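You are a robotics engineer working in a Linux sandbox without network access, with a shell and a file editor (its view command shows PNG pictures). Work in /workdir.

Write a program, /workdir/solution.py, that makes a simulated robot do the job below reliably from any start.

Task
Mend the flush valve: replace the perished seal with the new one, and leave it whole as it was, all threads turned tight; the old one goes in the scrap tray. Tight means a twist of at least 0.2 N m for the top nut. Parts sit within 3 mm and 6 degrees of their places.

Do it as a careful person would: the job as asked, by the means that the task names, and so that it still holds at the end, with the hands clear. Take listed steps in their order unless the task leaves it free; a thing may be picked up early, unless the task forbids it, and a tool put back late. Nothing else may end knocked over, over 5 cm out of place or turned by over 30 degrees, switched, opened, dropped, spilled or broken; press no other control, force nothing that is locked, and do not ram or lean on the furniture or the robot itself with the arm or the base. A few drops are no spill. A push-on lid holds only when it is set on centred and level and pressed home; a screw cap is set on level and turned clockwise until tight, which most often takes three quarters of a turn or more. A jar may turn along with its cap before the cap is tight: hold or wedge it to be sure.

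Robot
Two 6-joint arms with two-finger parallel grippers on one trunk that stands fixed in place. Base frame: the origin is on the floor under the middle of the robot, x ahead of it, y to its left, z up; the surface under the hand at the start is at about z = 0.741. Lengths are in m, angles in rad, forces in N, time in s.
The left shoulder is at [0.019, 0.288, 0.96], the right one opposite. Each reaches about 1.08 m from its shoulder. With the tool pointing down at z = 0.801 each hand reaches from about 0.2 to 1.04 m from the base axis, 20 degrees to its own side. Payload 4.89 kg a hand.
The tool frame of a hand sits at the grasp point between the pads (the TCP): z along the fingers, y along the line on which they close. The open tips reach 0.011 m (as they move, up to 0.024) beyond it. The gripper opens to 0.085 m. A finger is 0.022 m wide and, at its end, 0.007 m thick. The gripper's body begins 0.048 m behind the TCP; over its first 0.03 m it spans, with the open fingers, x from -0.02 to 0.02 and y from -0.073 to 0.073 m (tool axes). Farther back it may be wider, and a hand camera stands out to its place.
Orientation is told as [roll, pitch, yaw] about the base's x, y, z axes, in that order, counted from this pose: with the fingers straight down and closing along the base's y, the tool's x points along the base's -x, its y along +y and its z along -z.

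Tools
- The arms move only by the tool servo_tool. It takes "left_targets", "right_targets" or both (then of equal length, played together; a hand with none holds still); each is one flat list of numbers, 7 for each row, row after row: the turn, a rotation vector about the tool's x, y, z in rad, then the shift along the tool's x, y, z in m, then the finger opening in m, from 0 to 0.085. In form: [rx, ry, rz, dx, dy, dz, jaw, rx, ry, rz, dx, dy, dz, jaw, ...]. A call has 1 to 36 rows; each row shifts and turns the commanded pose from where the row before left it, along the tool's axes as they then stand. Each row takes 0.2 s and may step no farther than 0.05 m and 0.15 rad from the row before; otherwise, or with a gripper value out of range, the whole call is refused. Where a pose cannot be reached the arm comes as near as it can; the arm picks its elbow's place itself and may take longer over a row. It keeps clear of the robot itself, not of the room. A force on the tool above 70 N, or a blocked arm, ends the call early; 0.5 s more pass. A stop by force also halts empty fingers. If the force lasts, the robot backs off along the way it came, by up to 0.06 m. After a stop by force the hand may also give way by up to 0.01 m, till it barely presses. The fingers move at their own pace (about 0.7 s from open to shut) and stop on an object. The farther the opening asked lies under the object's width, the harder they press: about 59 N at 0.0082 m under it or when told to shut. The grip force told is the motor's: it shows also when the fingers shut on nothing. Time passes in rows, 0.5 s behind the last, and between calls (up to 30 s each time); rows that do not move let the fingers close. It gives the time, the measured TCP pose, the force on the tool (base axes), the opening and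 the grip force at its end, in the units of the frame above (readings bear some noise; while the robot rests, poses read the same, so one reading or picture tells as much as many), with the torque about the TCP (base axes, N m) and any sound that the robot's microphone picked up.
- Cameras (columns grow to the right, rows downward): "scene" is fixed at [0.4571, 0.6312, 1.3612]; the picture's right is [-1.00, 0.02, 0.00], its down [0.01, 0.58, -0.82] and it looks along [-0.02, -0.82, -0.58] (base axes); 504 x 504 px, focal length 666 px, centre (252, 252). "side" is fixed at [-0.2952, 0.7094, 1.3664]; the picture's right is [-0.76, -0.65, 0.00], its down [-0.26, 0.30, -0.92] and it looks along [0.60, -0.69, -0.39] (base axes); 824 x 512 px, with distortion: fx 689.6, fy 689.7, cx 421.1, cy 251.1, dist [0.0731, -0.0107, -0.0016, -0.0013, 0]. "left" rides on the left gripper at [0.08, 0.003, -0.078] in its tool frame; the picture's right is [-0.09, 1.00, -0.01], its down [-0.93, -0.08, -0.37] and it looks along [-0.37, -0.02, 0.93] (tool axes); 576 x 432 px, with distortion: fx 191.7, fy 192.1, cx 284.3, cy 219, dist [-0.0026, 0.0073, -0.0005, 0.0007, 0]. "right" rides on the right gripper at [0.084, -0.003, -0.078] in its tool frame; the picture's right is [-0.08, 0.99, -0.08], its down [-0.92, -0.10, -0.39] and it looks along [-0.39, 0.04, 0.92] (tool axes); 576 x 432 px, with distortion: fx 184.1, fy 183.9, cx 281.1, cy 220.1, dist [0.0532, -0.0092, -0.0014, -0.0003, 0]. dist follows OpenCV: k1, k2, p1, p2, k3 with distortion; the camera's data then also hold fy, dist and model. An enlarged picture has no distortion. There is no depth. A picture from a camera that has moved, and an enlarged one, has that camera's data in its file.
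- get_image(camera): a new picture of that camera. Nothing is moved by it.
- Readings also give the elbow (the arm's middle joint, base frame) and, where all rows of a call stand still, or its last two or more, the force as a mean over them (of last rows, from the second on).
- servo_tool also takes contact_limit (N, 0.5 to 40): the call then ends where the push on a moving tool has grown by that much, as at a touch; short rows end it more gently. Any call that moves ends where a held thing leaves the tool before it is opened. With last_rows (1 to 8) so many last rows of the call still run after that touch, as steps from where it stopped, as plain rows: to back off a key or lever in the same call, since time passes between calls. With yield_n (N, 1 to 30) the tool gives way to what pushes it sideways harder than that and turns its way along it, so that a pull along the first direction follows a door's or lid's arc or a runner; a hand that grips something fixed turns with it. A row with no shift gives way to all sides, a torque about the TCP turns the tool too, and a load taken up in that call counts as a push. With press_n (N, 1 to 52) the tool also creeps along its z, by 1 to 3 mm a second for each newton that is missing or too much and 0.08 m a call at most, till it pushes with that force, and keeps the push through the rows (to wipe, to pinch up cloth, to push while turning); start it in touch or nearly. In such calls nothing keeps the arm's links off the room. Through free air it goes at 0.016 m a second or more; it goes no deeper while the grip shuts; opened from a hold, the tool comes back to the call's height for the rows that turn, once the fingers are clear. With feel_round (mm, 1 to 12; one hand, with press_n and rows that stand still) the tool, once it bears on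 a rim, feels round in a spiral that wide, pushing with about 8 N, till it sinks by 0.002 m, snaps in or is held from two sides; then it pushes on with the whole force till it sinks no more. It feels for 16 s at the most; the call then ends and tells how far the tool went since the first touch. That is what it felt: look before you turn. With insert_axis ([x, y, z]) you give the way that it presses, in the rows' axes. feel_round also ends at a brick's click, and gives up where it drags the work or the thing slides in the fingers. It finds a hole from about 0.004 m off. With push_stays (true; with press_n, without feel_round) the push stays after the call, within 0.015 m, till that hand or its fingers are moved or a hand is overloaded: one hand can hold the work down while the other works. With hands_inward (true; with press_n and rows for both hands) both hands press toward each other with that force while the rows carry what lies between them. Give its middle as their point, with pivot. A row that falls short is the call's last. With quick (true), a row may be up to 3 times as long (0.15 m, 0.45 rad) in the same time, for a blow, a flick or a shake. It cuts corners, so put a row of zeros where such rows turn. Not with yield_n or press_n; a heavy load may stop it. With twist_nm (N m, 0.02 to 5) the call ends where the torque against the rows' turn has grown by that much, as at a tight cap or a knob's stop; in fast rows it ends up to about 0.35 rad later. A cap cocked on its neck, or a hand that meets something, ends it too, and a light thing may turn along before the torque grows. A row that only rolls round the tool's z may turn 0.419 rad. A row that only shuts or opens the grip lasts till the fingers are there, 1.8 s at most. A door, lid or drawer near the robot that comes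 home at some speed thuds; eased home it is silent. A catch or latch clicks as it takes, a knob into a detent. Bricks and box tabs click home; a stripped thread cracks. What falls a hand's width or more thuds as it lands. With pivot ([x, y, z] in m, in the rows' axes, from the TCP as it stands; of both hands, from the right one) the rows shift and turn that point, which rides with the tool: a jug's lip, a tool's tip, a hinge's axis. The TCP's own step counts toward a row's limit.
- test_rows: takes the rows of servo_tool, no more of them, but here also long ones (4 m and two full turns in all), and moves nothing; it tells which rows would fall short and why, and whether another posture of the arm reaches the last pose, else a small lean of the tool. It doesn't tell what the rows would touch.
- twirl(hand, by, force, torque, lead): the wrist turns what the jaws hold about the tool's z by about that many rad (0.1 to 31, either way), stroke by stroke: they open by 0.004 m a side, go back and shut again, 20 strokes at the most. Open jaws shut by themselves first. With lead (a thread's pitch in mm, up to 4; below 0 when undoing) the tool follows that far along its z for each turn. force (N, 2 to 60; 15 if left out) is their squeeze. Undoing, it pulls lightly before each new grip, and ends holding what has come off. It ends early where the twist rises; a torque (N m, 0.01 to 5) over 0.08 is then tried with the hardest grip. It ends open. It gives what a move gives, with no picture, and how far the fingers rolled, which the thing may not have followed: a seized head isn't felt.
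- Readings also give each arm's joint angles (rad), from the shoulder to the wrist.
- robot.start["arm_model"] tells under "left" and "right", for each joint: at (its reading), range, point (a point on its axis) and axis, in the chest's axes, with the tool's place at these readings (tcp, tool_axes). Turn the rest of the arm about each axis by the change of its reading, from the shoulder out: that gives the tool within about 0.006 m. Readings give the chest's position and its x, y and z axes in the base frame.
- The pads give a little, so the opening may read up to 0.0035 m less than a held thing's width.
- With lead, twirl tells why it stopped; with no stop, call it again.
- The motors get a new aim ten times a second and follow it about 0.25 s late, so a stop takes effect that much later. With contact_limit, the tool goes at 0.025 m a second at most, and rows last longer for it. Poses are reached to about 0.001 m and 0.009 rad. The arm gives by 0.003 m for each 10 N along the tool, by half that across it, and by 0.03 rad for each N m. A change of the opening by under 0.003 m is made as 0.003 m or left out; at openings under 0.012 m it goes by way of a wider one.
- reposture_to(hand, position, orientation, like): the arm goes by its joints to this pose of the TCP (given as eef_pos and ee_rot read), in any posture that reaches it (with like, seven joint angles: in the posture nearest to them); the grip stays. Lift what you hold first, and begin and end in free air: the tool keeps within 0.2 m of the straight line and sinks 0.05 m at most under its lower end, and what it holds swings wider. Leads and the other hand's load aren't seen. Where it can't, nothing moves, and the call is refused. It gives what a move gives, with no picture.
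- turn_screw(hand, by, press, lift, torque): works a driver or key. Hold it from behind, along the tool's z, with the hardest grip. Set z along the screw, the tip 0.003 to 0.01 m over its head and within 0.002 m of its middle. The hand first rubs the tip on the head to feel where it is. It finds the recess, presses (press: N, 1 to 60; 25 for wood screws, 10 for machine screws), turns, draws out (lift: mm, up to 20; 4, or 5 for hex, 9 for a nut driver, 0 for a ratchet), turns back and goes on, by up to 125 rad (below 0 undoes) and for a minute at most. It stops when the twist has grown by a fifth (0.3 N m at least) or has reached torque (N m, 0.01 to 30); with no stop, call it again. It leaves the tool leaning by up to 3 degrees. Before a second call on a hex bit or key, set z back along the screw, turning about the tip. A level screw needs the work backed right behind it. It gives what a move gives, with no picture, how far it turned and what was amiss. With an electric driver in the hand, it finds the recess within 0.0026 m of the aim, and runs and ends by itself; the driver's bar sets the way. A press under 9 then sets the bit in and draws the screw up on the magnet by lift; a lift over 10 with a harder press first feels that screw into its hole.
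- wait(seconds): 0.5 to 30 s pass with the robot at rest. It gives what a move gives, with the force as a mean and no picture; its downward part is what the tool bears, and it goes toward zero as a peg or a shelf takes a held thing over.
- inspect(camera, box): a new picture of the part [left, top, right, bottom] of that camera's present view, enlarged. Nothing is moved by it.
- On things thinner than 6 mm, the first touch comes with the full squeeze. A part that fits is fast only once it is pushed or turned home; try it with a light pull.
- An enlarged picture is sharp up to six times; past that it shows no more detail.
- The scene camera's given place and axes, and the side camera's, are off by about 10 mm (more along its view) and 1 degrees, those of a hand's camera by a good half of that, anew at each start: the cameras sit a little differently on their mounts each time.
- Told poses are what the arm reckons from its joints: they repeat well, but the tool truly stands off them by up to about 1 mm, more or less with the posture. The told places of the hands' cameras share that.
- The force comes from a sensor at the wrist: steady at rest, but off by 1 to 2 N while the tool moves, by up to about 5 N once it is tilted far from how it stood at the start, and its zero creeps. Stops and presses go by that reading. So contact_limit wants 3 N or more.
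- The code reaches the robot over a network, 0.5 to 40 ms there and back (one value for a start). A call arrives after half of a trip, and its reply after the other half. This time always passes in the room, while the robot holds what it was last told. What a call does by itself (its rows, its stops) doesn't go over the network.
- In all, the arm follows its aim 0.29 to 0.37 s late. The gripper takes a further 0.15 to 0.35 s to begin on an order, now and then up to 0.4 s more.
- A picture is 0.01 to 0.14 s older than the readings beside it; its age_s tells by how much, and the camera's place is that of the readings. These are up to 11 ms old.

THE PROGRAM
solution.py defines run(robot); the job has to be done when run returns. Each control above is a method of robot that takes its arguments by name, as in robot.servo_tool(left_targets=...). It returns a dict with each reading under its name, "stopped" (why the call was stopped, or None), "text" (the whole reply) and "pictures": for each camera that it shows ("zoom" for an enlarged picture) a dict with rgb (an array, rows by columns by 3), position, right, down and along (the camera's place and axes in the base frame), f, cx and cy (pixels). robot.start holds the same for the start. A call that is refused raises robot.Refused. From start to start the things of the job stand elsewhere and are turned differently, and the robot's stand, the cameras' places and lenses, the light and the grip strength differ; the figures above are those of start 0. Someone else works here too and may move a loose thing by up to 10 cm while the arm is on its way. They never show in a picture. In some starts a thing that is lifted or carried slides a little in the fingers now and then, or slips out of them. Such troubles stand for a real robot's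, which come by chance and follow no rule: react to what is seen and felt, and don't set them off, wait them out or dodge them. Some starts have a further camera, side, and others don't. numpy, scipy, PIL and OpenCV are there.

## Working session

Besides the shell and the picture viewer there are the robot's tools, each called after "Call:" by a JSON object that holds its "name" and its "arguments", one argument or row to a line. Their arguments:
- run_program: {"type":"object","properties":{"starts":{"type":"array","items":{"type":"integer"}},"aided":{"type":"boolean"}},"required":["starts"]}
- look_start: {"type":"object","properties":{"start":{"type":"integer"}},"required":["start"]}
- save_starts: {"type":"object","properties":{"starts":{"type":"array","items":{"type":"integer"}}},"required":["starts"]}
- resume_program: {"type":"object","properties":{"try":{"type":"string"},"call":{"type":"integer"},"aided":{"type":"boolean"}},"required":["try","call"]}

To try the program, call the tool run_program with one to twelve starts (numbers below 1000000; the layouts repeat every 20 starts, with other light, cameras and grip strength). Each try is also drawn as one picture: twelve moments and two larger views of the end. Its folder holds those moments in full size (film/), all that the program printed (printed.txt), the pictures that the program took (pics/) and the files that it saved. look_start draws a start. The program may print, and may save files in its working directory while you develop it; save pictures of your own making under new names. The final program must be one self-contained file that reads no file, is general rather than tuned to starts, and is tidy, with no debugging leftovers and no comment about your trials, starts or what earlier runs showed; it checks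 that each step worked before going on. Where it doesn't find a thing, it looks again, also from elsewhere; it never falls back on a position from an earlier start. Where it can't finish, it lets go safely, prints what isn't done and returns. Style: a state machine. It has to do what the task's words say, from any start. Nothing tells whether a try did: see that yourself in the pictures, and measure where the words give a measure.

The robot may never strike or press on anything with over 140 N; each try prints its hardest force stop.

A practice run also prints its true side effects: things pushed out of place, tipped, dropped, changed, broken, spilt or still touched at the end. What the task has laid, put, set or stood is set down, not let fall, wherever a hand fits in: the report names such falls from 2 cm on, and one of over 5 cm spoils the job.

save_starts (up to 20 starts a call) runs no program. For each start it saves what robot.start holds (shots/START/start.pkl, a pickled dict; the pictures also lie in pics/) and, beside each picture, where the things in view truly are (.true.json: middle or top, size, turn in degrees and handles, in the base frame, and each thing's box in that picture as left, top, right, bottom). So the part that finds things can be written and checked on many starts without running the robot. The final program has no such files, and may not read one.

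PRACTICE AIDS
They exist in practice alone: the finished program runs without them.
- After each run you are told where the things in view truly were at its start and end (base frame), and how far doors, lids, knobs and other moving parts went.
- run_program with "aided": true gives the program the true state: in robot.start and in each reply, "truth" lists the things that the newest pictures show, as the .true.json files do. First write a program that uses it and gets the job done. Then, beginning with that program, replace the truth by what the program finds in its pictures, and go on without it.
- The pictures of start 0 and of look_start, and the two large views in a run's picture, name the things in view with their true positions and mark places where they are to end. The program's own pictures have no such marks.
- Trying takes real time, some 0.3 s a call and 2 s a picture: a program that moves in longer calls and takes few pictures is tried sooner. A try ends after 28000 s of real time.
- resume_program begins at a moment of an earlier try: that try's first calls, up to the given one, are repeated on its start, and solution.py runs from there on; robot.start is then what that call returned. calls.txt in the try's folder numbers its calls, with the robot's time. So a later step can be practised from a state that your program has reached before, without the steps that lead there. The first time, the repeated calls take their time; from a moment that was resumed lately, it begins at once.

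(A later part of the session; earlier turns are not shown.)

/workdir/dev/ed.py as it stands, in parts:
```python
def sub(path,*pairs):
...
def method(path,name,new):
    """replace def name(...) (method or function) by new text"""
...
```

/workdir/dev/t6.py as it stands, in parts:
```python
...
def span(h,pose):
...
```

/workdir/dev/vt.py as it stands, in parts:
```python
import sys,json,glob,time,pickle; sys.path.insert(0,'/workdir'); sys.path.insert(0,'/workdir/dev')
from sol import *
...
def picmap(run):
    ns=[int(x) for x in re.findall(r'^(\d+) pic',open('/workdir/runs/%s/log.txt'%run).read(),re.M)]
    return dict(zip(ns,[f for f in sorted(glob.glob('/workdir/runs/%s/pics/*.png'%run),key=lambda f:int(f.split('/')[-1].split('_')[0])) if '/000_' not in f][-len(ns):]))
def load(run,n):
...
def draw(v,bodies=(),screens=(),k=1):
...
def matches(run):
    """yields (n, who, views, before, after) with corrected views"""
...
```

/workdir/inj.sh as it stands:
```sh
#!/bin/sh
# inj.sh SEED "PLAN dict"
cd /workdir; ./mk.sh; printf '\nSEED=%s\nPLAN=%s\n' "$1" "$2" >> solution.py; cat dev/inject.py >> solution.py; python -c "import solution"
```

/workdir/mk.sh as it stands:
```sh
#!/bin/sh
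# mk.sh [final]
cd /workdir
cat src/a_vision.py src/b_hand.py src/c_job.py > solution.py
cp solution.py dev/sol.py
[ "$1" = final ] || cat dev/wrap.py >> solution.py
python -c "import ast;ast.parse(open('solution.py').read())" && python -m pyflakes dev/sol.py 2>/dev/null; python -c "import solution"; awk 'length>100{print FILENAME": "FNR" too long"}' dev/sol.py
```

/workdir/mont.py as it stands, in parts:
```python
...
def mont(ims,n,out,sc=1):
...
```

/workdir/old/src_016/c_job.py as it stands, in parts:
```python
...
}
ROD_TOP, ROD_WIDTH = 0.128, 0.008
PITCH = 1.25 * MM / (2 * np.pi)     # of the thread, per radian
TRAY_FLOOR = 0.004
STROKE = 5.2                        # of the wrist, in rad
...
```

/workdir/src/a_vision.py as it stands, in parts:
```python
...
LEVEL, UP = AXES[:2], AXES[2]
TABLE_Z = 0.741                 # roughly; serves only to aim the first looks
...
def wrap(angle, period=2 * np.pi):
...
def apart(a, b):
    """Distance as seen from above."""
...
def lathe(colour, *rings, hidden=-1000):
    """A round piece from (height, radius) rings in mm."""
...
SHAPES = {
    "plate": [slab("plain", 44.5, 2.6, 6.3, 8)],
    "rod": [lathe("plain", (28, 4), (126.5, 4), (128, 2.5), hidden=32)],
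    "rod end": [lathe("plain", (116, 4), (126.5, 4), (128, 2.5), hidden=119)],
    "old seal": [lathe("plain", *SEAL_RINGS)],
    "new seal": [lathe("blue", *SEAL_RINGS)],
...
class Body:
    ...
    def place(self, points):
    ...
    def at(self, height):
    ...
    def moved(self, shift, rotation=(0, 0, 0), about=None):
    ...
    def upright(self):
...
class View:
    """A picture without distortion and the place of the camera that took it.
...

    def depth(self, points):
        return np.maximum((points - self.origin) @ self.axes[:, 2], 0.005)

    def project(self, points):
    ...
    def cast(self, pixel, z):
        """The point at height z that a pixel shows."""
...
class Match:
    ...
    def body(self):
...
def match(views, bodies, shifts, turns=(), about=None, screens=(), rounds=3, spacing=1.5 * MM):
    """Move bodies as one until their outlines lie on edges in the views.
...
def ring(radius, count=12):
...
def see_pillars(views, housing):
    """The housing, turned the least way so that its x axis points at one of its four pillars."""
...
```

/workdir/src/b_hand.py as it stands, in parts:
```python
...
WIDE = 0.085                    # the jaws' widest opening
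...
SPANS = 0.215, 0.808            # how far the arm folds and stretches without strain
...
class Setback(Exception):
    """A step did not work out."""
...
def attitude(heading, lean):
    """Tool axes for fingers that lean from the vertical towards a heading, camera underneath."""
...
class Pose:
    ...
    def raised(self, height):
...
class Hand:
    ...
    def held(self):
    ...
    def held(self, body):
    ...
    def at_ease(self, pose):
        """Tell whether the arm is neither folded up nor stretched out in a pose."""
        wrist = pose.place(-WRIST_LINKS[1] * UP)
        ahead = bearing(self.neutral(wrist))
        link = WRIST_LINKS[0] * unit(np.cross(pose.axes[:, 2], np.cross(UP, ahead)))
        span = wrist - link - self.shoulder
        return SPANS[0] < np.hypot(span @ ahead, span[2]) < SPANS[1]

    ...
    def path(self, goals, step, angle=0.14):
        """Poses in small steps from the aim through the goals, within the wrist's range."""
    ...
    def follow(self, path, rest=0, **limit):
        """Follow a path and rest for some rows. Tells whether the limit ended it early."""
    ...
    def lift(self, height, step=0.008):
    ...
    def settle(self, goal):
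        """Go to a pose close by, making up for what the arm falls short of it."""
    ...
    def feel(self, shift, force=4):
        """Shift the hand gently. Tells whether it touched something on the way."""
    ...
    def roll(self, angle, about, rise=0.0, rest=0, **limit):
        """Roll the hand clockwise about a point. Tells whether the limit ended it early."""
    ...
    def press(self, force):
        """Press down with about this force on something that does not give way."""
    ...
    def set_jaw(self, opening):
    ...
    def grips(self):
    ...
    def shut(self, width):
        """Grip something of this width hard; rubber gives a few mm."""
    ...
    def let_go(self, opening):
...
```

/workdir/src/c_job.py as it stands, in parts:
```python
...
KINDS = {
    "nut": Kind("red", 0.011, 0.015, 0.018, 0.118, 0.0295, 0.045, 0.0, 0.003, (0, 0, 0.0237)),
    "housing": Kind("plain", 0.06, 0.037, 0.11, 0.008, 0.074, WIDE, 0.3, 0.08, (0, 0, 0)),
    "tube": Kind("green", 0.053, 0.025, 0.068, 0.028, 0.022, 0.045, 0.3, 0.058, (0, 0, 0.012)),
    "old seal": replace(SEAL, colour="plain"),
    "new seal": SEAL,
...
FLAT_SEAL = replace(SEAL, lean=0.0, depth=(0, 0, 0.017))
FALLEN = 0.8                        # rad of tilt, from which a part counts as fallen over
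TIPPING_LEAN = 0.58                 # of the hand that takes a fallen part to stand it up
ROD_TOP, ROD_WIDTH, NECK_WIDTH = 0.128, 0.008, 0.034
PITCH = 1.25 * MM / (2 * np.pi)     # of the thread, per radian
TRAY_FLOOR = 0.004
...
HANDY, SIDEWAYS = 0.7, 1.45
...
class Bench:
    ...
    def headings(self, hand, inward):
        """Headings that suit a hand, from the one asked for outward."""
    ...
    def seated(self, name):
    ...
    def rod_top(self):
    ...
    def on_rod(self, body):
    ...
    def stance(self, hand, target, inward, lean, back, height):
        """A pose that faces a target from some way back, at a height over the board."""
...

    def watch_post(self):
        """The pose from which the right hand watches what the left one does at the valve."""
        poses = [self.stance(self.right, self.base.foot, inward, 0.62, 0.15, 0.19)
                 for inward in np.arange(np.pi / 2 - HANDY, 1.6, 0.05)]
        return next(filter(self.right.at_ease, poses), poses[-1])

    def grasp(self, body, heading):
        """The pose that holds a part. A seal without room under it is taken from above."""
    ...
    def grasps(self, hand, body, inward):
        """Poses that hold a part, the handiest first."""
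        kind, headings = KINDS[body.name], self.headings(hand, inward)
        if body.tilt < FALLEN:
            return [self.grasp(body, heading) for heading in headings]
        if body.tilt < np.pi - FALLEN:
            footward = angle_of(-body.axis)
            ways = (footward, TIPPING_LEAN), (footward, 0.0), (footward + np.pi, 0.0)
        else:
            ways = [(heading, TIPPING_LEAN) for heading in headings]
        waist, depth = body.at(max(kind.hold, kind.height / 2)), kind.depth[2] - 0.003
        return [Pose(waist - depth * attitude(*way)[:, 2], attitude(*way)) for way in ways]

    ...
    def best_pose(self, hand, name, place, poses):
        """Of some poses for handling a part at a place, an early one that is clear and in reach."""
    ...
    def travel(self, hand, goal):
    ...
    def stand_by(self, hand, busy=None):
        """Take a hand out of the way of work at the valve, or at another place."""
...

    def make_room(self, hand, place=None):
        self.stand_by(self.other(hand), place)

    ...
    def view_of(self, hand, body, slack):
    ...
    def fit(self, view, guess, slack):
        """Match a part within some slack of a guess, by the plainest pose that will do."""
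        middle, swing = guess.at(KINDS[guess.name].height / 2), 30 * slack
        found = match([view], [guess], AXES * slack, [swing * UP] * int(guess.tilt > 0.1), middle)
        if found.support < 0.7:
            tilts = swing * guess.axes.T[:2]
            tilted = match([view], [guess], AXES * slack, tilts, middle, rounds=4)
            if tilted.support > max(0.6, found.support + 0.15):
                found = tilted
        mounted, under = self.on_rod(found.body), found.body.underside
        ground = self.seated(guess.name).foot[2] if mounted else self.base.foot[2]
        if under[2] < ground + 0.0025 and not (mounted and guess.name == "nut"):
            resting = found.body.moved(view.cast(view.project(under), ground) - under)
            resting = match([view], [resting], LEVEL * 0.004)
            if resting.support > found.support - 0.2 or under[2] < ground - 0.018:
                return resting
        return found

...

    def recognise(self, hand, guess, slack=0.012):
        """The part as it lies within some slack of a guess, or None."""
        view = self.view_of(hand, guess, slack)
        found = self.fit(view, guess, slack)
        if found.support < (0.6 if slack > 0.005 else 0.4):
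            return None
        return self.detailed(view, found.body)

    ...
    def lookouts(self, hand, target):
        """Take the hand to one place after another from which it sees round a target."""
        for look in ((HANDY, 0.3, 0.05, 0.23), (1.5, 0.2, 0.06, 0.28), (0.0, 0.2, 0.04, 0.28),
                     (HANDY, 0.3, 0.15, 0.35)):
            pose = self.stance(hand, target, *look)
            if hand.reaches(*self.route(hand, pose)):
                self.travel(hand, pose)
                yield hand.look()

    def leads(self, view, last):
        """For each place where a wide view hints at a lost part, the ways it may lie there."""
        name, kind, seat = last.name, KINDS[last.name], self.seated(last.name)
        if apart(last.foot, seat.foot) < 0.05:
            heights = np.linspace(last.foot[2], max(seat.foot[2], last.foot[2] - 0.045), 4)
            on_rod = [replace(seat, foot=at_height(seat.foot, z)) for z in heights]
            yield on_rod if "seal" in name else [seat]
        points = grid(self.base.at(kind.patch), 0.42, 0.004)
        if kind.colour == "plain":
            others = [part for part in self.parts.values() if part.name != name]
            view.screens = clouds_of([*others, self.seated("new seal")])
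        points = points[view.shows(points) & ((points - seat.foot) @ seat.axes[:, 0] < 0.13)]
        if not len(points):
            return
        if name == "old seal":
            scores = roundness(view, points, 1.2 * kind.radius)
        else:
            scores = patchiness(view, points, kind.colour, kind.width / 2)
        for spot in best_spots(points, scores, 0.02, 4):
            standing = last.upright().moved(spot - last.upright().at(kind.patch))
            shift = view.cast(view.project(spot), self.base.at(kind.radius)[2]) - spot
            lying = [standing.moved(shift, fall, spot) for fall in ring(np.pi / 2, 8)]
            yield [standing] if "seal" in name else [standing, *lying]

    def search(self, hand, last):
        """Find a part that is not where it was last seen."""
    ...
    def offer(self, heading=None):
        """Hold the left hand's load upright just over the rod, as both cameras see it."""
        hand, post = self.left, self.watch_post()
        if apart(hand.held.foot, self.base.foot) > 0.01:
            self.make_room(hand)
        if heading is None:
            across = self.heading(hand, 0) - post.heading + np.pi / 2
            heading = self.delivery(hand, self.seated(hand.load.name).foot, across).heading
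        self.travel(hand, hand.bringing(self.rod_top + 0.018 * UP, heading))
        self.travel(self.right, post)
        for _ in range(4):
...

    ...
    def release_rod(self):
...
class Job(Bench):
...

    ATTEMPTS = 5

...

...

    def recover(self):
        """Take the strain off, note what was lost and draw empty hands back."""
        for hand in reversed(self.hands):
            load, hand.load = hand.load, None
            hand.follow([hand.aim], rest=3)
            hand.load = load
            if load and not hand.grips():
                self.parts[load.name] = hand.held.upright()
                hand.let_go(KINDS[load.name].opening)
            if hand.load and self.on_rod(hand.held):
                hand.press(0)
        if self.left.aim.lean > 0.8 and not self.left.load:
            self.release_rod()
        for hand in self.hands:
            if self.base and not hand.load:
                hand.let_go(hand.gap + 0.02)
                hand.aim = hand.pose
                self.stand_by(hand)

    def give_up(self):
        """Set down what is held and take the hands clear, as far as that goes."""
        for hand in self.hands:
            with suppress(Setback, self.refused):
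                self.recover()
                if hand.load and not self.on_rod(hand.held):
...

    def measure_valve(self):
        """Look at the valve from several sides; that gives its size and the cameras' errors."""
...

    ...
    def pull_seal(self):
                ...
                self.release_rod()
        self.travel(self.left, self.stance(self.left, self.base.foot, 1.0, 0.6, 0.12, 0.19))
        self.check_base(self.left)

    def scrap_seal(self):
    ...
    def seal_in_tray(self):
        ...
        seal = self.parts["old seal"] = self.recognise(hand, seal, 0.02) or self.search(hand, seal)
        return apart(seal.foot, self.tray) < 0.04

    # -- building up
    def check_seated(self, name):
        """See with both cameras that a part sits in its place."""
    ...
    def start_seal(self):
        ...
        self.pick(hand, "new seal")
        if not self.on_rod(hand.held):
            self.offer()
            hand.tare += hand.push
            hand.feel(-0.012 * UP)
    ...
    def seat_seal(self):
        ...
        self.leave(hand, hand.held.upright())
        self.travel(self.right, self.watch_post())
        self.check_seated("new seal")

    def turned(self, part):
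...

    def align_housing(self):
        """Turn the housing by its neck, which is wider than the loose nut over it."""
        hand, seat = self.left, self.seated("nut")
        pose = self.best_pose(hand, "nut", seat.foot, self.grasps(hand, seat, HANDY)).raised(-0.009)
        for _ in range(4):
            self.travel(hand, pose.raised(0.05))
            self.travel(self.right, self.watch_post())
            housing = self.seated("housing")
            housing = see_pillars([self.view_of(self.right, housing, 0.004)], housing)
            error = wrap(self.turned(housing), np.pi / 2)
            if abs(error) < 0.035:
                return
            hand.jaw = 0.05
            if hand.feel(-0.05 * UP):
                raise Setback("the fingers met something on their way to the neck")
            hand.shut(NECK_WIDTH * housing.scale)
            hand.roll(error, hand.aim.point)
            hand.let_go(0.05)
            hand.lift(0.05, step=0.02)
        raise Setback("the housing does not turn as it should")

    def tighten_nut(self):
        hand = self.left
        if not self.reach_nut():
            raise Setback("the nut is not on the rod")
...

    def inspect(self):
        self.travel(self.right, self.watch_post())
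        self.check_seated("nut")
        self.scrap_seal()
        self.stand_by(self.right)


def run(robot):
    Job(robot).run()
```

```bash
cd /workdir; cp -r src old/src_019; cat > /tmp/e1.py <<'EOF'
import sys; sys.path.insert(0,'/workdir/dev')
from ed import *
A,B,C='src/a_vision.py','src/b_hand.py','src/c_job.py'
sub(A,'''    def depth(self, points):
        return np.maximum''','''    def without_lines(self, near, width):
        """The view without pale lines that are up to this wide at some place."""
        view = copy(self)
        side = 2 * int(min(0.5 * width * self.f / self.depth(near), 20)) + 1
        disc = cv2.getStructuringElement(cv2.MORPH_ELLIPSE, (side, side))
        view.rgb = cv2.morphologyEx(self.rgb, cv2.MORPH_OPEN, disc)
        return view

    def depth(self, points):
        return np.maximum''')
sub(B,'''        """Tell whether the arm is neither folded up nor stretched out in a pose."""''',
'''        """Tell whether the arm is neither folded up, nor stretched out, nor low over the table."""''',
'''        return SPANS[0] < np.hypot(span @ ahead, span[2]) < SPANS[1]''',
'''        lowest = wrist[2] - max(link[2], 0)
        return SPANS[0] < np.hypot(span @ ahead, span[2]) < SPANS[1] and lowest > TABLE_Z + 0.09''')
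sub(C,'FALLEN = 0.8                        #','FALLEN = 1.05                       #',
'''            return [self.grasp(body, heading) for heading in headings]
''','''            poses = [self.grasp(body, heading) for heading in headings]
            return sorted(poses, key=lambda pose: max(abs(pose.axes[2, 1]), 0.12))
''',
'''        """Poses that hold a part, the handiest first."""''','''        """Poses that hold a part; first come handy ones whose jaws close on the level."""''',
'''        middle, swing = guess.at(KINDS[guess.name].height / 2), 30 * slack
''','''        if guess.name == "old seal":
            view = view.without_lines(guess.foot, CRUST_WIDTH)
        middle, swing = guess.at(KINDS[guess.name].height / 2), 30 * slack
''',
'ROD_TOP, ROD_WIDTH, NECK_WIDTH = 0.128, 0.008, 0.034\n','ROD_TOP, ROD_WIDTH = 0.128, 0.008\nCRUST_WIDTH = 0.004                 # of the pale ring on the old seal, at most\n',
'''            heights = np.linspace(last.foot[2], max(seat.foot[2], last.foot[2] - 0.045), 4)
''','''            top = min(last.foot[2], self.rod_top[2])
            heights = np.linspace(top, max(seat.foot[2], top - 0.045), 4)
''',
'((HANDY, 0.3, 0.05, 0.23), (1.5','((HANDY, 0.2, 0.01, 0.23), (1.5',
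'hand, post = self.left, self.watch_post()','hand, post = self.left, self.watch_post(self.right)',
'''        self.travel(self.left, self.stance(self.left, self.base.foot, 1.0, 0.6, 0.12, 0.19))
''','''        self.watch(self.left)
''',
'''        self.travel(self.right, self.watch_post())
        self.check_seated("new seal")''','''        self.watch(self.right)
        self.check_seated("new seal")''',
'''        if not self.on_rod(hand.held):
            self.offer()
            hand.tare''','''        if not self.on_rod(hand.held) or hand.held.tilt > 0.12:
            self.offer()
            hand.tare''',
'apart(seal.foot, self.tray) < 0.04\n','apart(seal.foot, self.tray) < 0.045\n',
'ATTEMPTS = 5','ATTEMPTS = 7',
'''    def make_room(self''','''    def watch(self, hand):
        self.travel(hand, self.watch_post(hand))

    def make_room(self''')
method(C,'watch_post','''
    def watch_post(self, hand):
        """The pose from which a hand watches the valve and leaves room for the other one."""
        poses = [self.stance(hand, self.base.foot, inward, 0.62, 0.15, 0.19)
                 for inward in np.arange(np.pi / 2 - HANDY, 1.6, 0.05)]
        return next(filter(hand.at_ease, poses), poses[-1])
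''')
method(C,'recover','''
    def recover(self):
        """Take the strain off, draw empty hands back and look for what has left the fingers."""
        lost = []
        for hand in reversed(self.hands):
            load, hand.load = hand.load, None
            hand.follow([hand.aim], rest=3)
            hand.load = load
            if load and not hand.grips():
                lost.append((hand, load.name))
                self.parts[load.name] = hand.held.upright()
                hand.let_go(KINDS[load.name].opening)
            if hand.load and self.on_rod(hand.held):
                hand.press(0)
        if self.left.aim.lean > 0.8 and not self.left.load:
            self.release_rod()
        for hand in self.hands:
            if self.base and not hand.load:
                hand.let_go(hand.gap + 0.02)
                hand.aim = hand.pose
                self.stand_by(hand)
        for hand, name in lost:
            self.parts[name] = self.search(hand, self.parts[name])
''')
method(C,'align_housing','''
    def align_housing(self):
        """Turn the housing under the loose nut until its pillars stand as they did."""
        hand, seat = self.left, self.seated("housing")
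        pose = self.best_pose(hand, "housing", seat.foot, [
            Pose(seat.at(0.098), attitude(heading, 0)) for heading in self.headings(hand, HANDY)])
        for _ in range(4):
            self.travel(hand, pose.raised(0.07))
            self.watch(self.right)
            housing = see_pillars([self.view_of(self.right, seat, 0.004)], seat)
            error = wrap(self.turned(housing), np.pi / 2)
            if abs(error) < 0.045:
                return
            hand.set_jaw(WIDE)
            hand.settle(pose.raised(0.03))
            if hand.feel(-0.03 * UP):
                raise Setback("the fingers met something on their way to the housing")
            hand.settle(pose)
            hand.shut(KINDS["housing"].width * seat.scale)
            hand.roll(error, hand.aim.point, rest=1, twist_nm=0.2)
            hand.let_go(WIDE)
            hand.lift(0.07, step=0.02)
        raise Setback("the housing does not turn as it should")
''')
method(C,'inspect','''
    def inspect(self):
        for hand in self.hands:
            self.watch(hand)
        self.check_seated("nut")
        self.scrap_seal()
        self.stand_by(self.right)
''')
EOF
python /tmp/e1.py && ./mk.sh
cat > dev/t_old.py <<'EOF'
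from vt import *
import re
# refit old-seal recognitions with and without the pale ring removed; truth from ERR in log
class B(Bench):
    def __init__(s): s.parts={}; s.hands=()
tot={0:[],1:[]}
for run in sorted(r.split('/')[-1] for r in glob.glob('/workdir/runs/01[679]*')):
    M=list(matches(run))
    base=[m[3][0] for m in M if m[1]=='measure_valve']
    if not base: continue
    b=B(); b.base=replace(base[0],name='plate',foot=base[0].at(-0.118))
    # truth per call
    T={};cur=None
    for l in open('/workdir/runs/%s/log.txt'%run):
        m=re.search(r'\{ed seal \[(.*?)\] y\S+ t(\d+)\}',l)
        if m: cur=(np.array(m.group(1).split(),float)/1000,int(m.group(2)))
        m=re.match(r'(\d+) ',l)
        if m: T[int(m.group(1))]=cur
    seen=set()
    for n,who,views,a,c in M:
        if a[0].name!='old seal' or who not in('fit','recognise') or n in seen or T.get(n) is None: continue
        if np.linalg.norm(a[0].at(.003)-T[n][0])>0.02: continue
        seen.add(n); v=views()[0]; out=[]
        for k,w in enumerate((0.0,0.004)):
            sol.CRUST_WIDTH=w; f=b.fit(v,a[0],0.02 if T[n][1]>10 else 0.012); e=(f.body.at(.003)-T[n][0])*1000
            out.append((f.support,np.linalg.norm(e),abs(np.degrees(f.body.tilt)-min(T[n][1],180-T[n][1])))); tot[k].append(out[-1])
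        if max(o[1] for o in out)>3.5 or min(o[0] for o in out)<0.62: print(run,n,'t%d'%T[n][1],np.round(out,2).tolist())
for k in tot: t=np.array(tot[k]); print(len(t),np.median(t,0),np.percentile(t[:,0],10),np.percentile(t[:,1],90))
EOF
cd dev; python t_old.py | tail -40
```

```text
016_start24 356 t0 [[0.78, 4.75, 0.0], [0.78, 4.84, 0.0]]
016_start25 207 t0 [[0.82, 4.24, 0.0], [0.73, 4.36, 0.0]]
016_start25 357 t0 [[0.79, 4.26, 0.0], [0.76, 4.3, 0.0]]
016_start26 391 t0 [[0.81, 5.22, 0.0], [0.76, 5.47, 0.0]]
016_start30 212 t0 [[0.73, 5.63, 0.0], [0.72, 5.67, 0.0]]
016_start30 374 t0 [[0.81, 5.69, 0.0], [0.78, 5.65, 0.0]]
016_start35 188 t0 [[0.83, 5.3, 0.0], [0.83, 5.33, 0.0]]
016_start35 342 t0 [[0.78, 5.24, 0.0], [0.77, 5.28, 0.0]]
016_start36 208 t0 [[0.82, 4.59, 0.0], [0.93, 1.91, 0.0]]
017_start21 222 t0 [[0.81, 4.81, 0.0], [0.97, 0.83, 0.0]]
017_start21 401 t0 [[0.81, 5.11, 0.0], [0.76, 5.25, 0.0]]
017_start23 372 t0 [[0.75, 4.33, 0.0], [0.98, 1.02, 0.0]]
017_start24 203 t0 [[0.78, 4.0, 0.0], [0.98, 2.18, 0.0]]
017_start24 366 t0 [[0.77, 3.98, 0.0], [0.74, 4.13, 0.0]]
017_start27 221 t0 [[0.77, 4.68, 0.0], [0.73, 4.86, 0.0]]
017_start27 397 t0 [[0.72, 4.43, 0.0], [0.88, 9.41, 0.0]]
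017_start29 188 t0 [[0.89, 7.26, 0.0], [0.97, 1.36, 0.0]]
017_start31 169 t0 [[0.82, 4.84, 0.0], [0.7, 4.69, 0.0]]
017_start31 224 t0 [[0.81, 4.15, 0.0], [0.77, 4.17, 0.0]]
017_start31 418 t0 [[0.86, 4.17, 0.0], [0.77, 4.16, 0.0]]
017_start32 173 t4 [[0.24, 28.86, 4.0], [0.28, 31.33, 4.0]]
017_start33 380 t0 [[0.82, 5.61, 0.0], [0.8, 5.57, 0.0]]
017_start34 207 t0 [[0.73, 6.4, 0.0], [0.73, 6.25, 0.0]]
017_start34 374 t0 [[0.74, 5.94, 0.0], [0.74, 5.88, 0.0]]
017_start35 199 t0 [[0.79, 4.81, 0.0], [0.77, 4.83, 0.0]]
017_start35 412 t0 [[0.79, 4.99, 0.0], [0.81, 5.06, 0.0]]
017_start36 225 t0 [[0.81, 4.32, 0.0], [0.94, 1.87, 0.0]]
017_start36 407 t0 [[0.79, 4.32, 0.0], [0.82, 4.29, 0.0]]
019_start29 421 t31 [[0.89, 4.36, 0.73], [0.88, 4.41, 0.73]]
019_start29 457 t31 [[1.0, 3.21, 3.55], [0.73, 8.15, 0.73]]
019_start32 461 t29 [[0.67, 15.79, 29.0], [0.98, 2.24, 5.19]]
019_start32 473 t29 [[0.75, 13.96, 29.0], [0.95, 2.09, 5.9]]
019_start32 486 t29 [[0.78, 1.94, 1.35], [0.43, 12.66, 29.0]]
019_start32 501 t29 [[0.86, 2.55, 1.35], [0.9, 6.64, 1.35]]
019_start32 517 t29 [[0.88, 2.13, 1.35], [0.93, 6.23, 1.35]]
019_start32 799 t29 [[0.88, 2.11, 1.35], [0.83, 6.63, 1.35]]
019_start32 817 t29 [[0.82, 2.19, 1.35], [0.8, 4.87, 1.35]]
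019_start33 625 t180 [[0.8, 5.58, 0.0], [0.8, 5.53, 0.0]]
118 [0.94 1.88 0.  ] 0.7689380530973451 5.38542125969615
118 [0.91 1.86 0.  ] 0.7509591736350221 5.592630519757503
```

```bash
cd /workdir/dev; cat > t2.py <<'EOF'
from vt import *
ims=[]
for run,n in (('019_start33',625),('019_start32',486),('019_start32',501),('019_start29',457),('017_start27',397),('017_start31',169)):
    m=[m for m in matches(run) if m[0]==n][0]; v=m[2]()[0]
    ims+= [draw(v),draw(v.without_lines(m[3][0].foot,0.004))]
mont(ims[::2]+ims[1::2],6,'/workdir/pics/a.png',0.42)
EOF
python t2.py
```

```text
(no output)
```

View /workdir/pics/a.png

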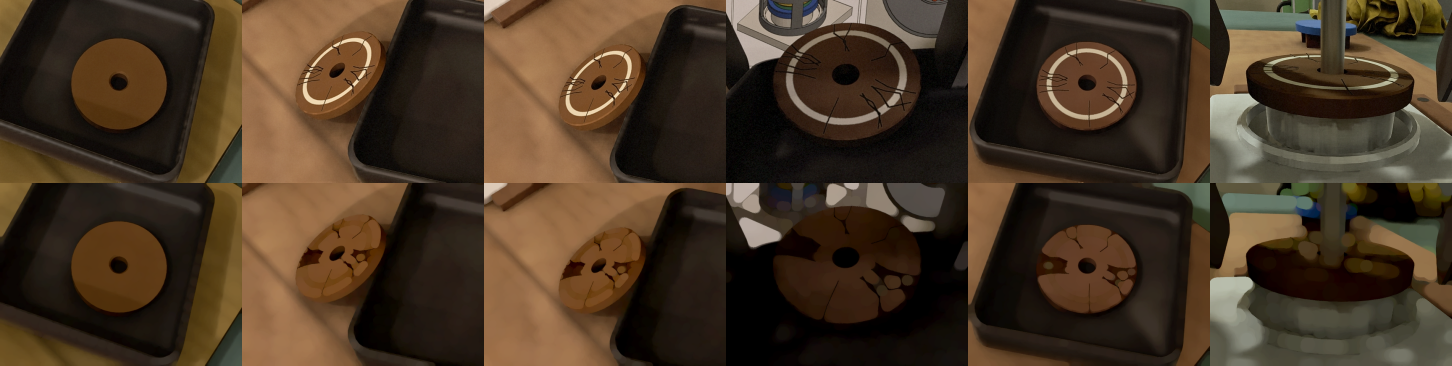

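```bash
cd /workdir/dev; cat > t_old.py <<'EOF'
from vt import *
import re,os
class B(Bench):
    def __init__(s): s.parts={}; s.hands=()
if not os.path.exists('old.pkl'):
  D=[]
  for run in sorted(r.split('/')[-1] for r in glob.glob('/workdir/runs/01[679]*')):
    M=list(matches(run))
    base=[m[3][0] for m in M if m[1]=='measure_valve']
    if not base: continue
    base=replace(base[0],name='plate',foot=base[0].at(-0.118))
    T={};cur=None
    for l in open('/workdir/runs/%s/log.txt'%run):
        m=re.search(r'\{ed seal \[(.*?)\] y\S+ t(\d+)\}',l)
        if m: cur=(np.array(m.group(1).split(),float)/1000,int(m.group(2)))
        m=re.match(r'(\d+) ',l)
        if m: T[int(m.group(1))]=cur
    seen=set()
    for n,who,views,a,c in M:
        if a[0].name!='old seal' or who not in('fit','recognise') or n in seen or T.get(n) is None: continue
        if np.linalg.norm(a[0].at(.003)-T[n][0])>0.02: continue
        seen.add(n); D.append((run,n,base,views()[0],a[0],T[n]))
  pickle.dump(D,open('old.pkl','wb'))
D=pickle.load(open('old.pkl','rb'))
def med(self,near,width):
    view=copy(self); side=2*int(min(0.5*width*self.f/self.depth(near),30))+1
    view.rgb=cv2.medianBlur(self.rgb.astype(np.uint8),side).astype(np.float32); return view
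plain=SHAPES['old seal']
def cfg(k):
    sol.CRUST_WIDTH=0.007 if k==1 else 0; View.without_lines=med
    SHAPES['old seal']=plain+([lathe('plain',(6,RO)),lathe('plain',(5.9,RI))] if k==2 else [lathe('plain',(6,RO))] if k==3 else [])
RO,RI=23.3,21
for k in (0,1,3):
    cfg(k); R={'rod':[],'flat':[],'tilt':[]}
    for run,n,base,v,g,(c,t) in D:
        b=B(); b.base=base
        f=b.fit(v,g.upright() if t>10 else g,0.02 if t>10 else 0.012); e=(f.body.at(.003)-c)*1000
        R['rod' if b.on_rod(g) else 'tilt' if 10<t<170 else 'flat'].append((f.support,np.linalg.norm(e),abs(np.degrees(f.body.tilt)-min(t,180-t))))
    for w,r in R.items():
        r=np.array(r); print(k,w,len(r),'sup',np.percentile(r[:,0],[0,10,50]),'err',np.percentile(r[:,1],[50,90,100]),'tilt',np.percentile(r[:,2],[50,90,100]))
    print('   ',np.array(R['tilt'])[:,1].round())
EOF
python t_old.py | tail -20
```

```text
0 rod 55 sup [0.24 0.92 0.95] err [ 1.1   2.29 28.86] tilt [0. 0. 7.]
0 flat 44 sup [0.71 0.74 0.81] err [4.44 5.86 7.26] tilt [0. 0. 7.]
0 tilt 19 sup [0.55 0.57 0.63] err [13.45 16.85 26.17] tilt [29. 31. 31.]
    [10.  4. 12.  3. 11.  3.  2. 16. 14.  2. 16. 13. 17. 13. 17. 13. 26. 13. 17.]
1 rod 55 sup [0.06 0.59 0.68] err [ 1.23  2.7  12.47] tilt [0.   1.76 4.  ]
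1 flat 44 sup [0.65 0.72 0.78] err [4.26 5.47 6.13] tilt [0. 0. 7.]
1 tilt 19 sup [0.19 0.26 0.58] err [10.86 16.94 17.47] tilt [29. 29. 31.]
    [ 5. 14.  2.  1.  6.  1.  3.  5. 13. 17. 17. 11. 17. 17. 17. 11.  2. 10. 16.]
3 rod 55 sup [0.29 0.71 0.76] err [ 1.23  3.68 29.62] tilt [0. 0. 7.]
3 flat 44 sup [0.46 0.75 0.81] err [4.34 5.63 7.28] tilt [0. 0. 7.]
3 tilt 19 sup [0.5  0.52 0.62] err [12.25 15.29 19.18] tilt [29. 31. 31.]
    [13. 13.  8.  3.  8.  3. 19. 12.  3.  4. 15. 12.  3. 12. 16. 12.  8. 12. 12.]
```

```bash
cd /workdir/dev; python - <<'EOF'
s=open('t_old.py').read()
s=s.replace("lathe('plain',(5.9,RI))","lathe('plain',(6.1,RI))").replace("for k in (0,1,3):","for k in (0,2):")
s=s.replace("f=b.fit(v,g.upright() if t>10 else g,0.02 if t>10 else 0.012);","u=g.upright(); f=b.fit(v,g,0.012) if t<10 else max([b.fit(v,x,0.02) for x in [u]+[u.moved(0,r,u.at(.003)) for r in ring(0.55,6)]],key=lambda f:f.support-0.05*(f.body.tilt>0.1));")
s=s.replace("print('   ',np.array(R['tilt'])[:,1].round())","print(np.array(R['tilt']).T.round(1))")
open('t_old.py','w').write(s)
EOF
time python t_old.py | tail -20
```

```text
0 rod 55 sup [0.24 0.92 0.95] err [ 1.1   2.29 28.86] tilt [0. 0. 7.]
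0 flat 44 sup [0.71 0.74 0.81] err [4.39 5.86 7.26] tilt [0. 0. 7.]
0 tilt 19 sup [0.64 0.77 0.85] err [ 2.69  5.67 16.84] tilt [ 2.51  3.81 29.  ]
[[ 0.9  0.8  0.9  0.9  0.9  0.9  0.9  1.   1.   0.8  0.8  0.8  0.8  0.9  0.6  0.8  0.9  0.8  0.7]
 [ 5.4  6.4  5.4  2.6  5.5  3.6  2.2  2.3  2.3  1.9  2.3  3.1  2.6  2.6 16.8  2.7  3.2  2.7  2.9]
 [ 0.5  0.5  0.5  0.5  0.5  0.5  9.   2.5  2.5  1.4  2.5  2.5  2.5  2.5 29.   2.5  2.5  2.5  2.5]]
2 rod 55 sup [0.24 0.66 0.75] err [ 1.11  3.85 15.46] tilt [0. 0. 4.]
2 flat 44 sup [0.4  0.58 0.61] err [ 4.61  8.19 23.95] tilt [ 0.    0.   31.51]
2 tilt 19 sup [0.63 0.7  0.75] err [ 3.17  8.06 20.94] tilt [2.51 6.38 8.16]
[[ 0.8  0.6  0.7  0.8  0.7  0.8  0.9  0.7  0.8  0.7  0.7  0.8  0.7  0.8  0.8  0.8  0.8  0.7  0.8]
 [ 5.2 10.2  5.1  7.   5.2  7.5  5.9  2.8  2.9  2.2  3.2  1.   2.6  1.5  2.5  1.2  3.4 20.9  1.9]
 [ 0.5  0.5  0.5  0.5  0.5  0.5  0.5  6.6  8.2  2.5  2.5  2.5  2.5  2.2  2.5  0.8  2.5  2.5  6.3]]
real	0m19.803s
user	0m32.518s
sys	0m1.215s
```

```bash
cd /workdir; cat > /tmp/e2.py <<'EOF'
import sys; sys.path.insert(0,'/workdir/dev')
from ed import *
A,B,C='src/a_vision.py','src/b_hand.py','src/c_job.py'
method(A,'without_lines','')
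sub(C,'''        if guess.name == "old seal":
            view = view.without_lines(guess.foot, CRUST_WIDTH)
''','','CRUST_WIDTH = 0.004                 # of the pale ring on the old seal, at most\n','',
'''            shift = view.cast(view.project(spot), self.base.at(kind.radius)[2]) - spot
            lying = [standing.moved(shift, fall, spot) for fall in ring(np.pi / 2, 8)]
            yield [standing] if "seal" in name else [standing, *lying]
''','''            tilt = 0.55 if "seal" in name else np.pi / 2
            raised = view.cast(view.project(spot), self.base.at(kind.radius * np.sin(tilt))[2])
            yield [standing, *(standing.moved(raised - spot, fall, spot) for fall in ring(tilt, 8))]
''')
EOF
python /tmp/e2.py && ./inj.sh 5 "dict(park_nut='nat',park_housing='nat',park_tube='nat',scrap_seal='nat',start_seal='nat')"
```

```text
(no output)
```

Call:
{"name": "run_program", "arguments": {
  "starts": [37,38,39,32],
  "aided": true
}}

```text
start 37: the program ran to its end; ended at 1202 s after 936 calls; force stops 1, the hardest at 71 N; side effects: fv worn was dropped, not set down; picture: runs/020_start37/film.png
truly, at the start (base frame, m): new seal middle [0.53, 0.182, 0.769], turned -71.0 degrees; lift tube middle [0.476, -0.022, 0.814], turned -92.0 degrees; valve float middle [0.476, -0.022, 0.8], turned -92.0 degrees; valve housing middle [0.476, -0.022, 0.815], turned -92.0 degrees; top nut middle [0.476, -0.022, 0.877], turned 43.0 degrees; perished seal middle [0.476, -0.022, 0.778], turned -92.0 degrees; scrap top [0.492, -0.219, 0.758], turned 135.0 degrees; scrap tray middle [0.492, -0.219, 0.767], turned 135.0 degrees; yellow t-shirt middle [0.672, 0.406, 0.77], its own corners (two of the hem, then the upper outer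 ends) [[0.61, 0.426, 0.743], [0.636, 0.338, 0.743], [0.665, 0.31, 0.743], [0.631, 0.489, 0.743]], the middle of its top edge [0.771, 0.382, 0.743], 20% lying open; flush valve base middle [0.476, -0.022, 0.816], turned -92.0 degrees; valve leaflet middle [0.769, -0.078, 0.874], turned -90.0 degrees; valve board middle [0.438, -0.021, 0.754], turned -92.0 degrees; fire extinguisher middle [0.638, -0.582, 0.909], turned 178.0 degrees
truly, at the end (base frame, m): new seal middle [0.477, -0.022, 0.781], turned -79.0 degrees; lift tube middle [0.476, -0.023, 0.816], turned -84.0 degrees; valve float middle [0.477, -0.024, 0.802], turned -84.0 degrees; valve housing middle [0.477, -0.022, 0.815], turned -93.0 degrees; top nut middle [0.477, -0.022, 0.877], turned 27.0 degrees; perished seal middle [0.429, -0.062, 0.765], turned -92.0 degrees; scrap top [0.493, -0.219, 0.758], turned 135.0 degrees; scrap tray middle [0.493, -0.219, 0.767], turned 135.0 degrees; yellow t-shirt middle [0.672, 0.406, 0.77], its own corners (two of the hem, then the upper outer ends) [[0.61, 0.426, 0.743], [0.636, 0.338, 0.743], [0.665, 0.31, 0.743], [0.631, 0.489, 0.743]], the middle of its top edge [0.771, 0.382, 0.743], 20% lying open; flush valve base middle [0.477, -0.022, 0.816], turned -93.0 degrees; valve board middle [0.438, -0.021, 0.754], turned -92.0 degrees; fire extinguisher middle [0.638, -0.582, 0.909], turned 178.0 degrees
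Setback while trying to set the nut aside: INJECTED
Setback while trying to set the nut aside: the left hand was stopped: stopped in row 7 (left hand): the held thing left the tool; the commanded pose is now the measured one
Setback while trying to take off the housing: INJECTED
Setback while trying to take off the tube and the float: INJECTED
Setback while trying to put the old seal in the scrap tray: INJECTED
Setback while trying to start the new seal on the rod: INJECTED
Setback while trying to start the new seal on the rod: the left hand was stopped: stopped in row 1 (left hand): the force on the tool passed its limit at 71 N (the readings are from after the stop); the commanded pose is now the measured one
Setback while trying to push the new seal home: the new seal does not sit in its place
Setback while trying to put back the housing: the housing does not go down to its seat
Setback while trying to put back the housing: the housing does not go down to its seat
Setback while trying to put back the housing: the housing does not go down to its seat
Setback while trying to put back the housing: the housing does not go down to its seat
The valve is mended and the old seal is in the scrap tray.

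start 38: the program ran to its end; ended at 747 s after 602 calls; force stops 0; side effects: fv worn was dropped, not set down; picture: runs/020_start38/film.png
truly, at the start (base frame, m): new seal middle [0.527, 0.326, 0.774], turned -88.0 degrees; lift tube middle [0.501, 0.132, 0.818], turned -86.0 degrees; valve float middle [0.501, 0.132, 0.804], turned -86.0 degrees; valve housing middle [0.501, 0.132, 0.818], turned -86.0 degrees; top nut middle [0.501, 0.132, 0.88], turned 45.0 degrees; perished seal middle [0.501, 0.132, 0.783], turned -86.0 degrees; scrap top [0.547, -0.066, 0.763], turned -28.0 degrees; scrap tray middle [0.547, -0.066, 0.772], turned -28.0 degrees; flush valve base middle [0.501, 0.132, 0.819], turned -86.0 degrees; yellow t-shirt middle [0.654, 0.577, 0.775], its own corners (two of the hem, then the upper outer ends) [[0.59, 0.591, 0.749], [0.624, 0.506, 0.749], [0.656, 0.481, 0.749], [0.604, 0.656, 0.749]], the middle of its top edge [0.755, 0.563, 0.749], 20% lying open; fire extinguisher middle [0.72, -0.408, 0.915], turned -176.0 degrees; valve board middle [0.464, 0.129, 0.759], turned -86.0 degrees; valve leaflet middle [0.802, 0.137, 0.88], turned -96.0 degrees
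truly, at the end (base frame, m): new seal middle [0.501, 0.132, 0.783], turned 9.0 degrees; lift tube middle [0.501, 0.131, 0.818], turned -76.0 degrees; valve float middle [0.501, 0.13, 0.804], turned -77.0 degrees; valve housing middle [0.501, 0.131, 0.818], turned -87.0 degrees; top nut middle [0.501, 0.132, 0.878], turned 75.0 degrees; perished seal middle [0.548, -0.066, 0.766], turned 149.0 degrees; scrap top [0.548, -0.066, 0.763], turned -27.0 degrees; scrap tray middle [0.548, -0.066, 0.772], turned -27.0 degrees; yellow t-shirt middle [0.654, 0.577, 0.775], its own corners (two of the hem, then the upper outer ends) [[0.59, 0.591, 0.749], [0.624, 0.506, 0.749], [0.656, 0.481, 0.749], [0.604, 0.656, 0.749]], the middle of its top edge [0.755, 0.563, 0.749], 20% lying open; flush valve base middle [0.501, 0.132, 0.819], turned -87.0 degrees; valve board middle [0.464, 0.129, 0.759], turned -86.0 degrees; fire extinguisher middle [0.72, -0.408, 0.915], turned -176.0 degrees
Setback while trying to set the nut aside: INJECTED
Setback while trying to take off the housing: INJECTED
Setback while trying to take off the tube and the float: INJECTED
Setback while trying to put the old seal in the scrap tray: INJECTED
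Setback while trying to start the new seal on the rod: INJECTED
The valve is mended and the old seal is in the scrap tray.

start 39: the program ran to its end; ended at 260 s after 206 calls; force stops 0; side effects: none; picture: runs/020_start39/film.png
truly, at the start (base frame, m): new seal middle [0.54, 0.146, 0.76], turned 71.0 degrees; lift tube middle [0.482, -0.06, 0.807], turned -93.0 degrees; valve float middle [0.482, -0.06, 0.792], turned -93.0 degrees; valve housing middle [0.482, -0.06, 0.808], turned -93.0 degrees; top nut middle [0.482, -0.06, 0.872], turned -93.0 degrees; perished seal middle [0.482, -0.06, 0.77], turned -93.0 degrees; scrap top [0.511, -0.266, 0.749], turned -15.0 degrees; valve leaflet middle [0.789, -0.075, 0.865], turned -89.0 degrees; flush valve base middle [0.482, -0.06, 0.809], turned -93.0 degrees; yellow t-shirt middle [0.683, 0.365, 0.76], its own corners (two of the hem, then the upper outer ends) [[0.621, 0.386, 0.734], [0.645, 0.298, 0.734], [0.674, 0.269, 0.733], [0.643, 0.449, 0.733]], the middle of its top edge [0.781, 0.339, 0.734], 20% lying open; scrap tray middle [0.511, -0.266, 0.758], turned -15.0 degrees; valve board middle [0.442, -0.058, 0.745], turned -93.0 degrees; fire extinguisher middle [0.633, -0.624, 0.898], turned 177.0 degrees
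truly, at the end (base frame, m): new seal middle [0.54, 0.146, 0.76], turned 71.0 degrees; lift tube middle [0.482, -0.059, 0.807], turned -91.0 degrees; valve float middle [0.482, -0.059, 0.792], turned -95.0 degrees; valve housing middle [0.482, -0.059, 0.808], turned -103.0 degrees; top nut middle [0.42, -0.112, 0.754], turned 106.0 degrees; perished seal middle [0.482, -0.06, 0.77], turned -93.0 degrees; scrap top [0.511, -0.266, 0.749], turned -15.0 degrees; scrap tray middle [0.511, -0.266, 0.758], turned -15.0 degrees; yellow t-shirt middle [0.683, 0.365, 0.76], its own corners (two of the hem, then the upper outer ends) [[0.621, 0.386, 0.734], [0.645, 0.298, 0.734], [0.674, 0.269, 0.733], [0.643, 0.449, 0.733]], the middle of its top edge [0.781, 0.339, 0.734], 20% lying open; flush valve base middle [0.482, -0.06, 0.809], turned -93.0 degrees; valve board middle [0.442, -0.058, 0.745], turned -93.0 degrees; fire extinguisher middle [0.633, -0.624, 0.898], turned 177.0 degrees
Setback while trying to set the nut aside: INJECTED
Setback while trying to set the nut aside: the fingers met something on their way to the nut
Setback while trying to set the nut aside: the left hand did not get where it was sent
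Setback while trying to set the nut aside: the fingers met something on their way to the nut
Setback while trying to set the nut aside: the fingers met something on their way to the nut
Setback while trying to set the nut aside: the fingers met something on their way to the nut
Setback while trying to set the nut aside: the fingers met something on their way to the nut
Not done: set the nut aside; take off the housing; take off the tube and the float; pull off the old seal; put the old seal in the scrap tray; start the new seal on the rod; push the new seal home; put back the tube and the float; put back the housing; start the nut on its thread; turn the housing as it was; tighten the nut; inspect the work

start 32: the program ran to its end; ended at 756 s after 543 calls; force stops 0; side effects: none; picture: runs/020_start32/film.png
truly, at the start (base frame, m): new seal middle [0.914, 0.219, 0.759], turned 81.0 degrees; lift tube middle [0.849, 0.028, 0.802], turned -98.0 degrees; valve float middle [0.849, 0.028, 0.788], turned -98.0 degrees; valve housing middle [0.849, 0.028, 0.803], turned -98.0 degrees; top nut middle [0.849, 0.028, 0.864], turned -11.0 degrees; perished seal middle [0.849, 0.028, 0.768], turned -98.0 degrees; scrap top [0.841, -0.172, 0.748], turned 110.0 degrees; scrap tray middle [0.841, -0.172, 0.756], turned 110.0 degrees
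truly, at the end (base frame, m): new seal middle [0.849, 0.027, 0.768], turned 112.0 degrees; lift tube middle [0.849, 0.028, 0.803], turned -104.0 degrees; valve float middle [0.849, 0.028, 0.789], turned -108.0 degrees; valve housing middle [0.848, 0.027, 0.803], turned -100.0 degrees; top nut middle [0.849, 0.028, 0.863], turned -137.0 degrees; perished seal middle [0.842, -0.173, 0.751], turned -158.0 degrees; scrap top [0.842, -0.171, 0.748], turned 110.0 degrees; scrap tray middle [0.842, -0.171, 0.756], turned 110.0 degrees; yellow t-shirt middle [1.092, 0.431, 0.76], its own corners (two of the hem, then the upper outer ends) [[1.033, 0.458, 0.734], [1.048, 0.367, 0.734], [1.074, 0.336, 0.733], [1.061, 0.518, 0.733]], the middle of its top edge [1.188, 0.396, 0.734], 20% lying open; flush valve base middle [0.849, 0.028, 0.804], turned -99.0 degrees; valve board middle [0.812, 0.033, 0.744], turned -98.0 degrees; fire extinguisher middle [0.949, -0.544, 0.902], turned 172.0 degrees
Setback while trying to set the nut aside: INJECTED
Setback while trying to take off the housing: INJECTED
Setback while trying to take off the tube and the float: INJECTED
Setback while trying to put the old seal in the scrap tray: INJECTED
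Setback while trying to start the new seal on the rod: INJECTED
The valve is mended and the old seal is in the scrap tray.
```

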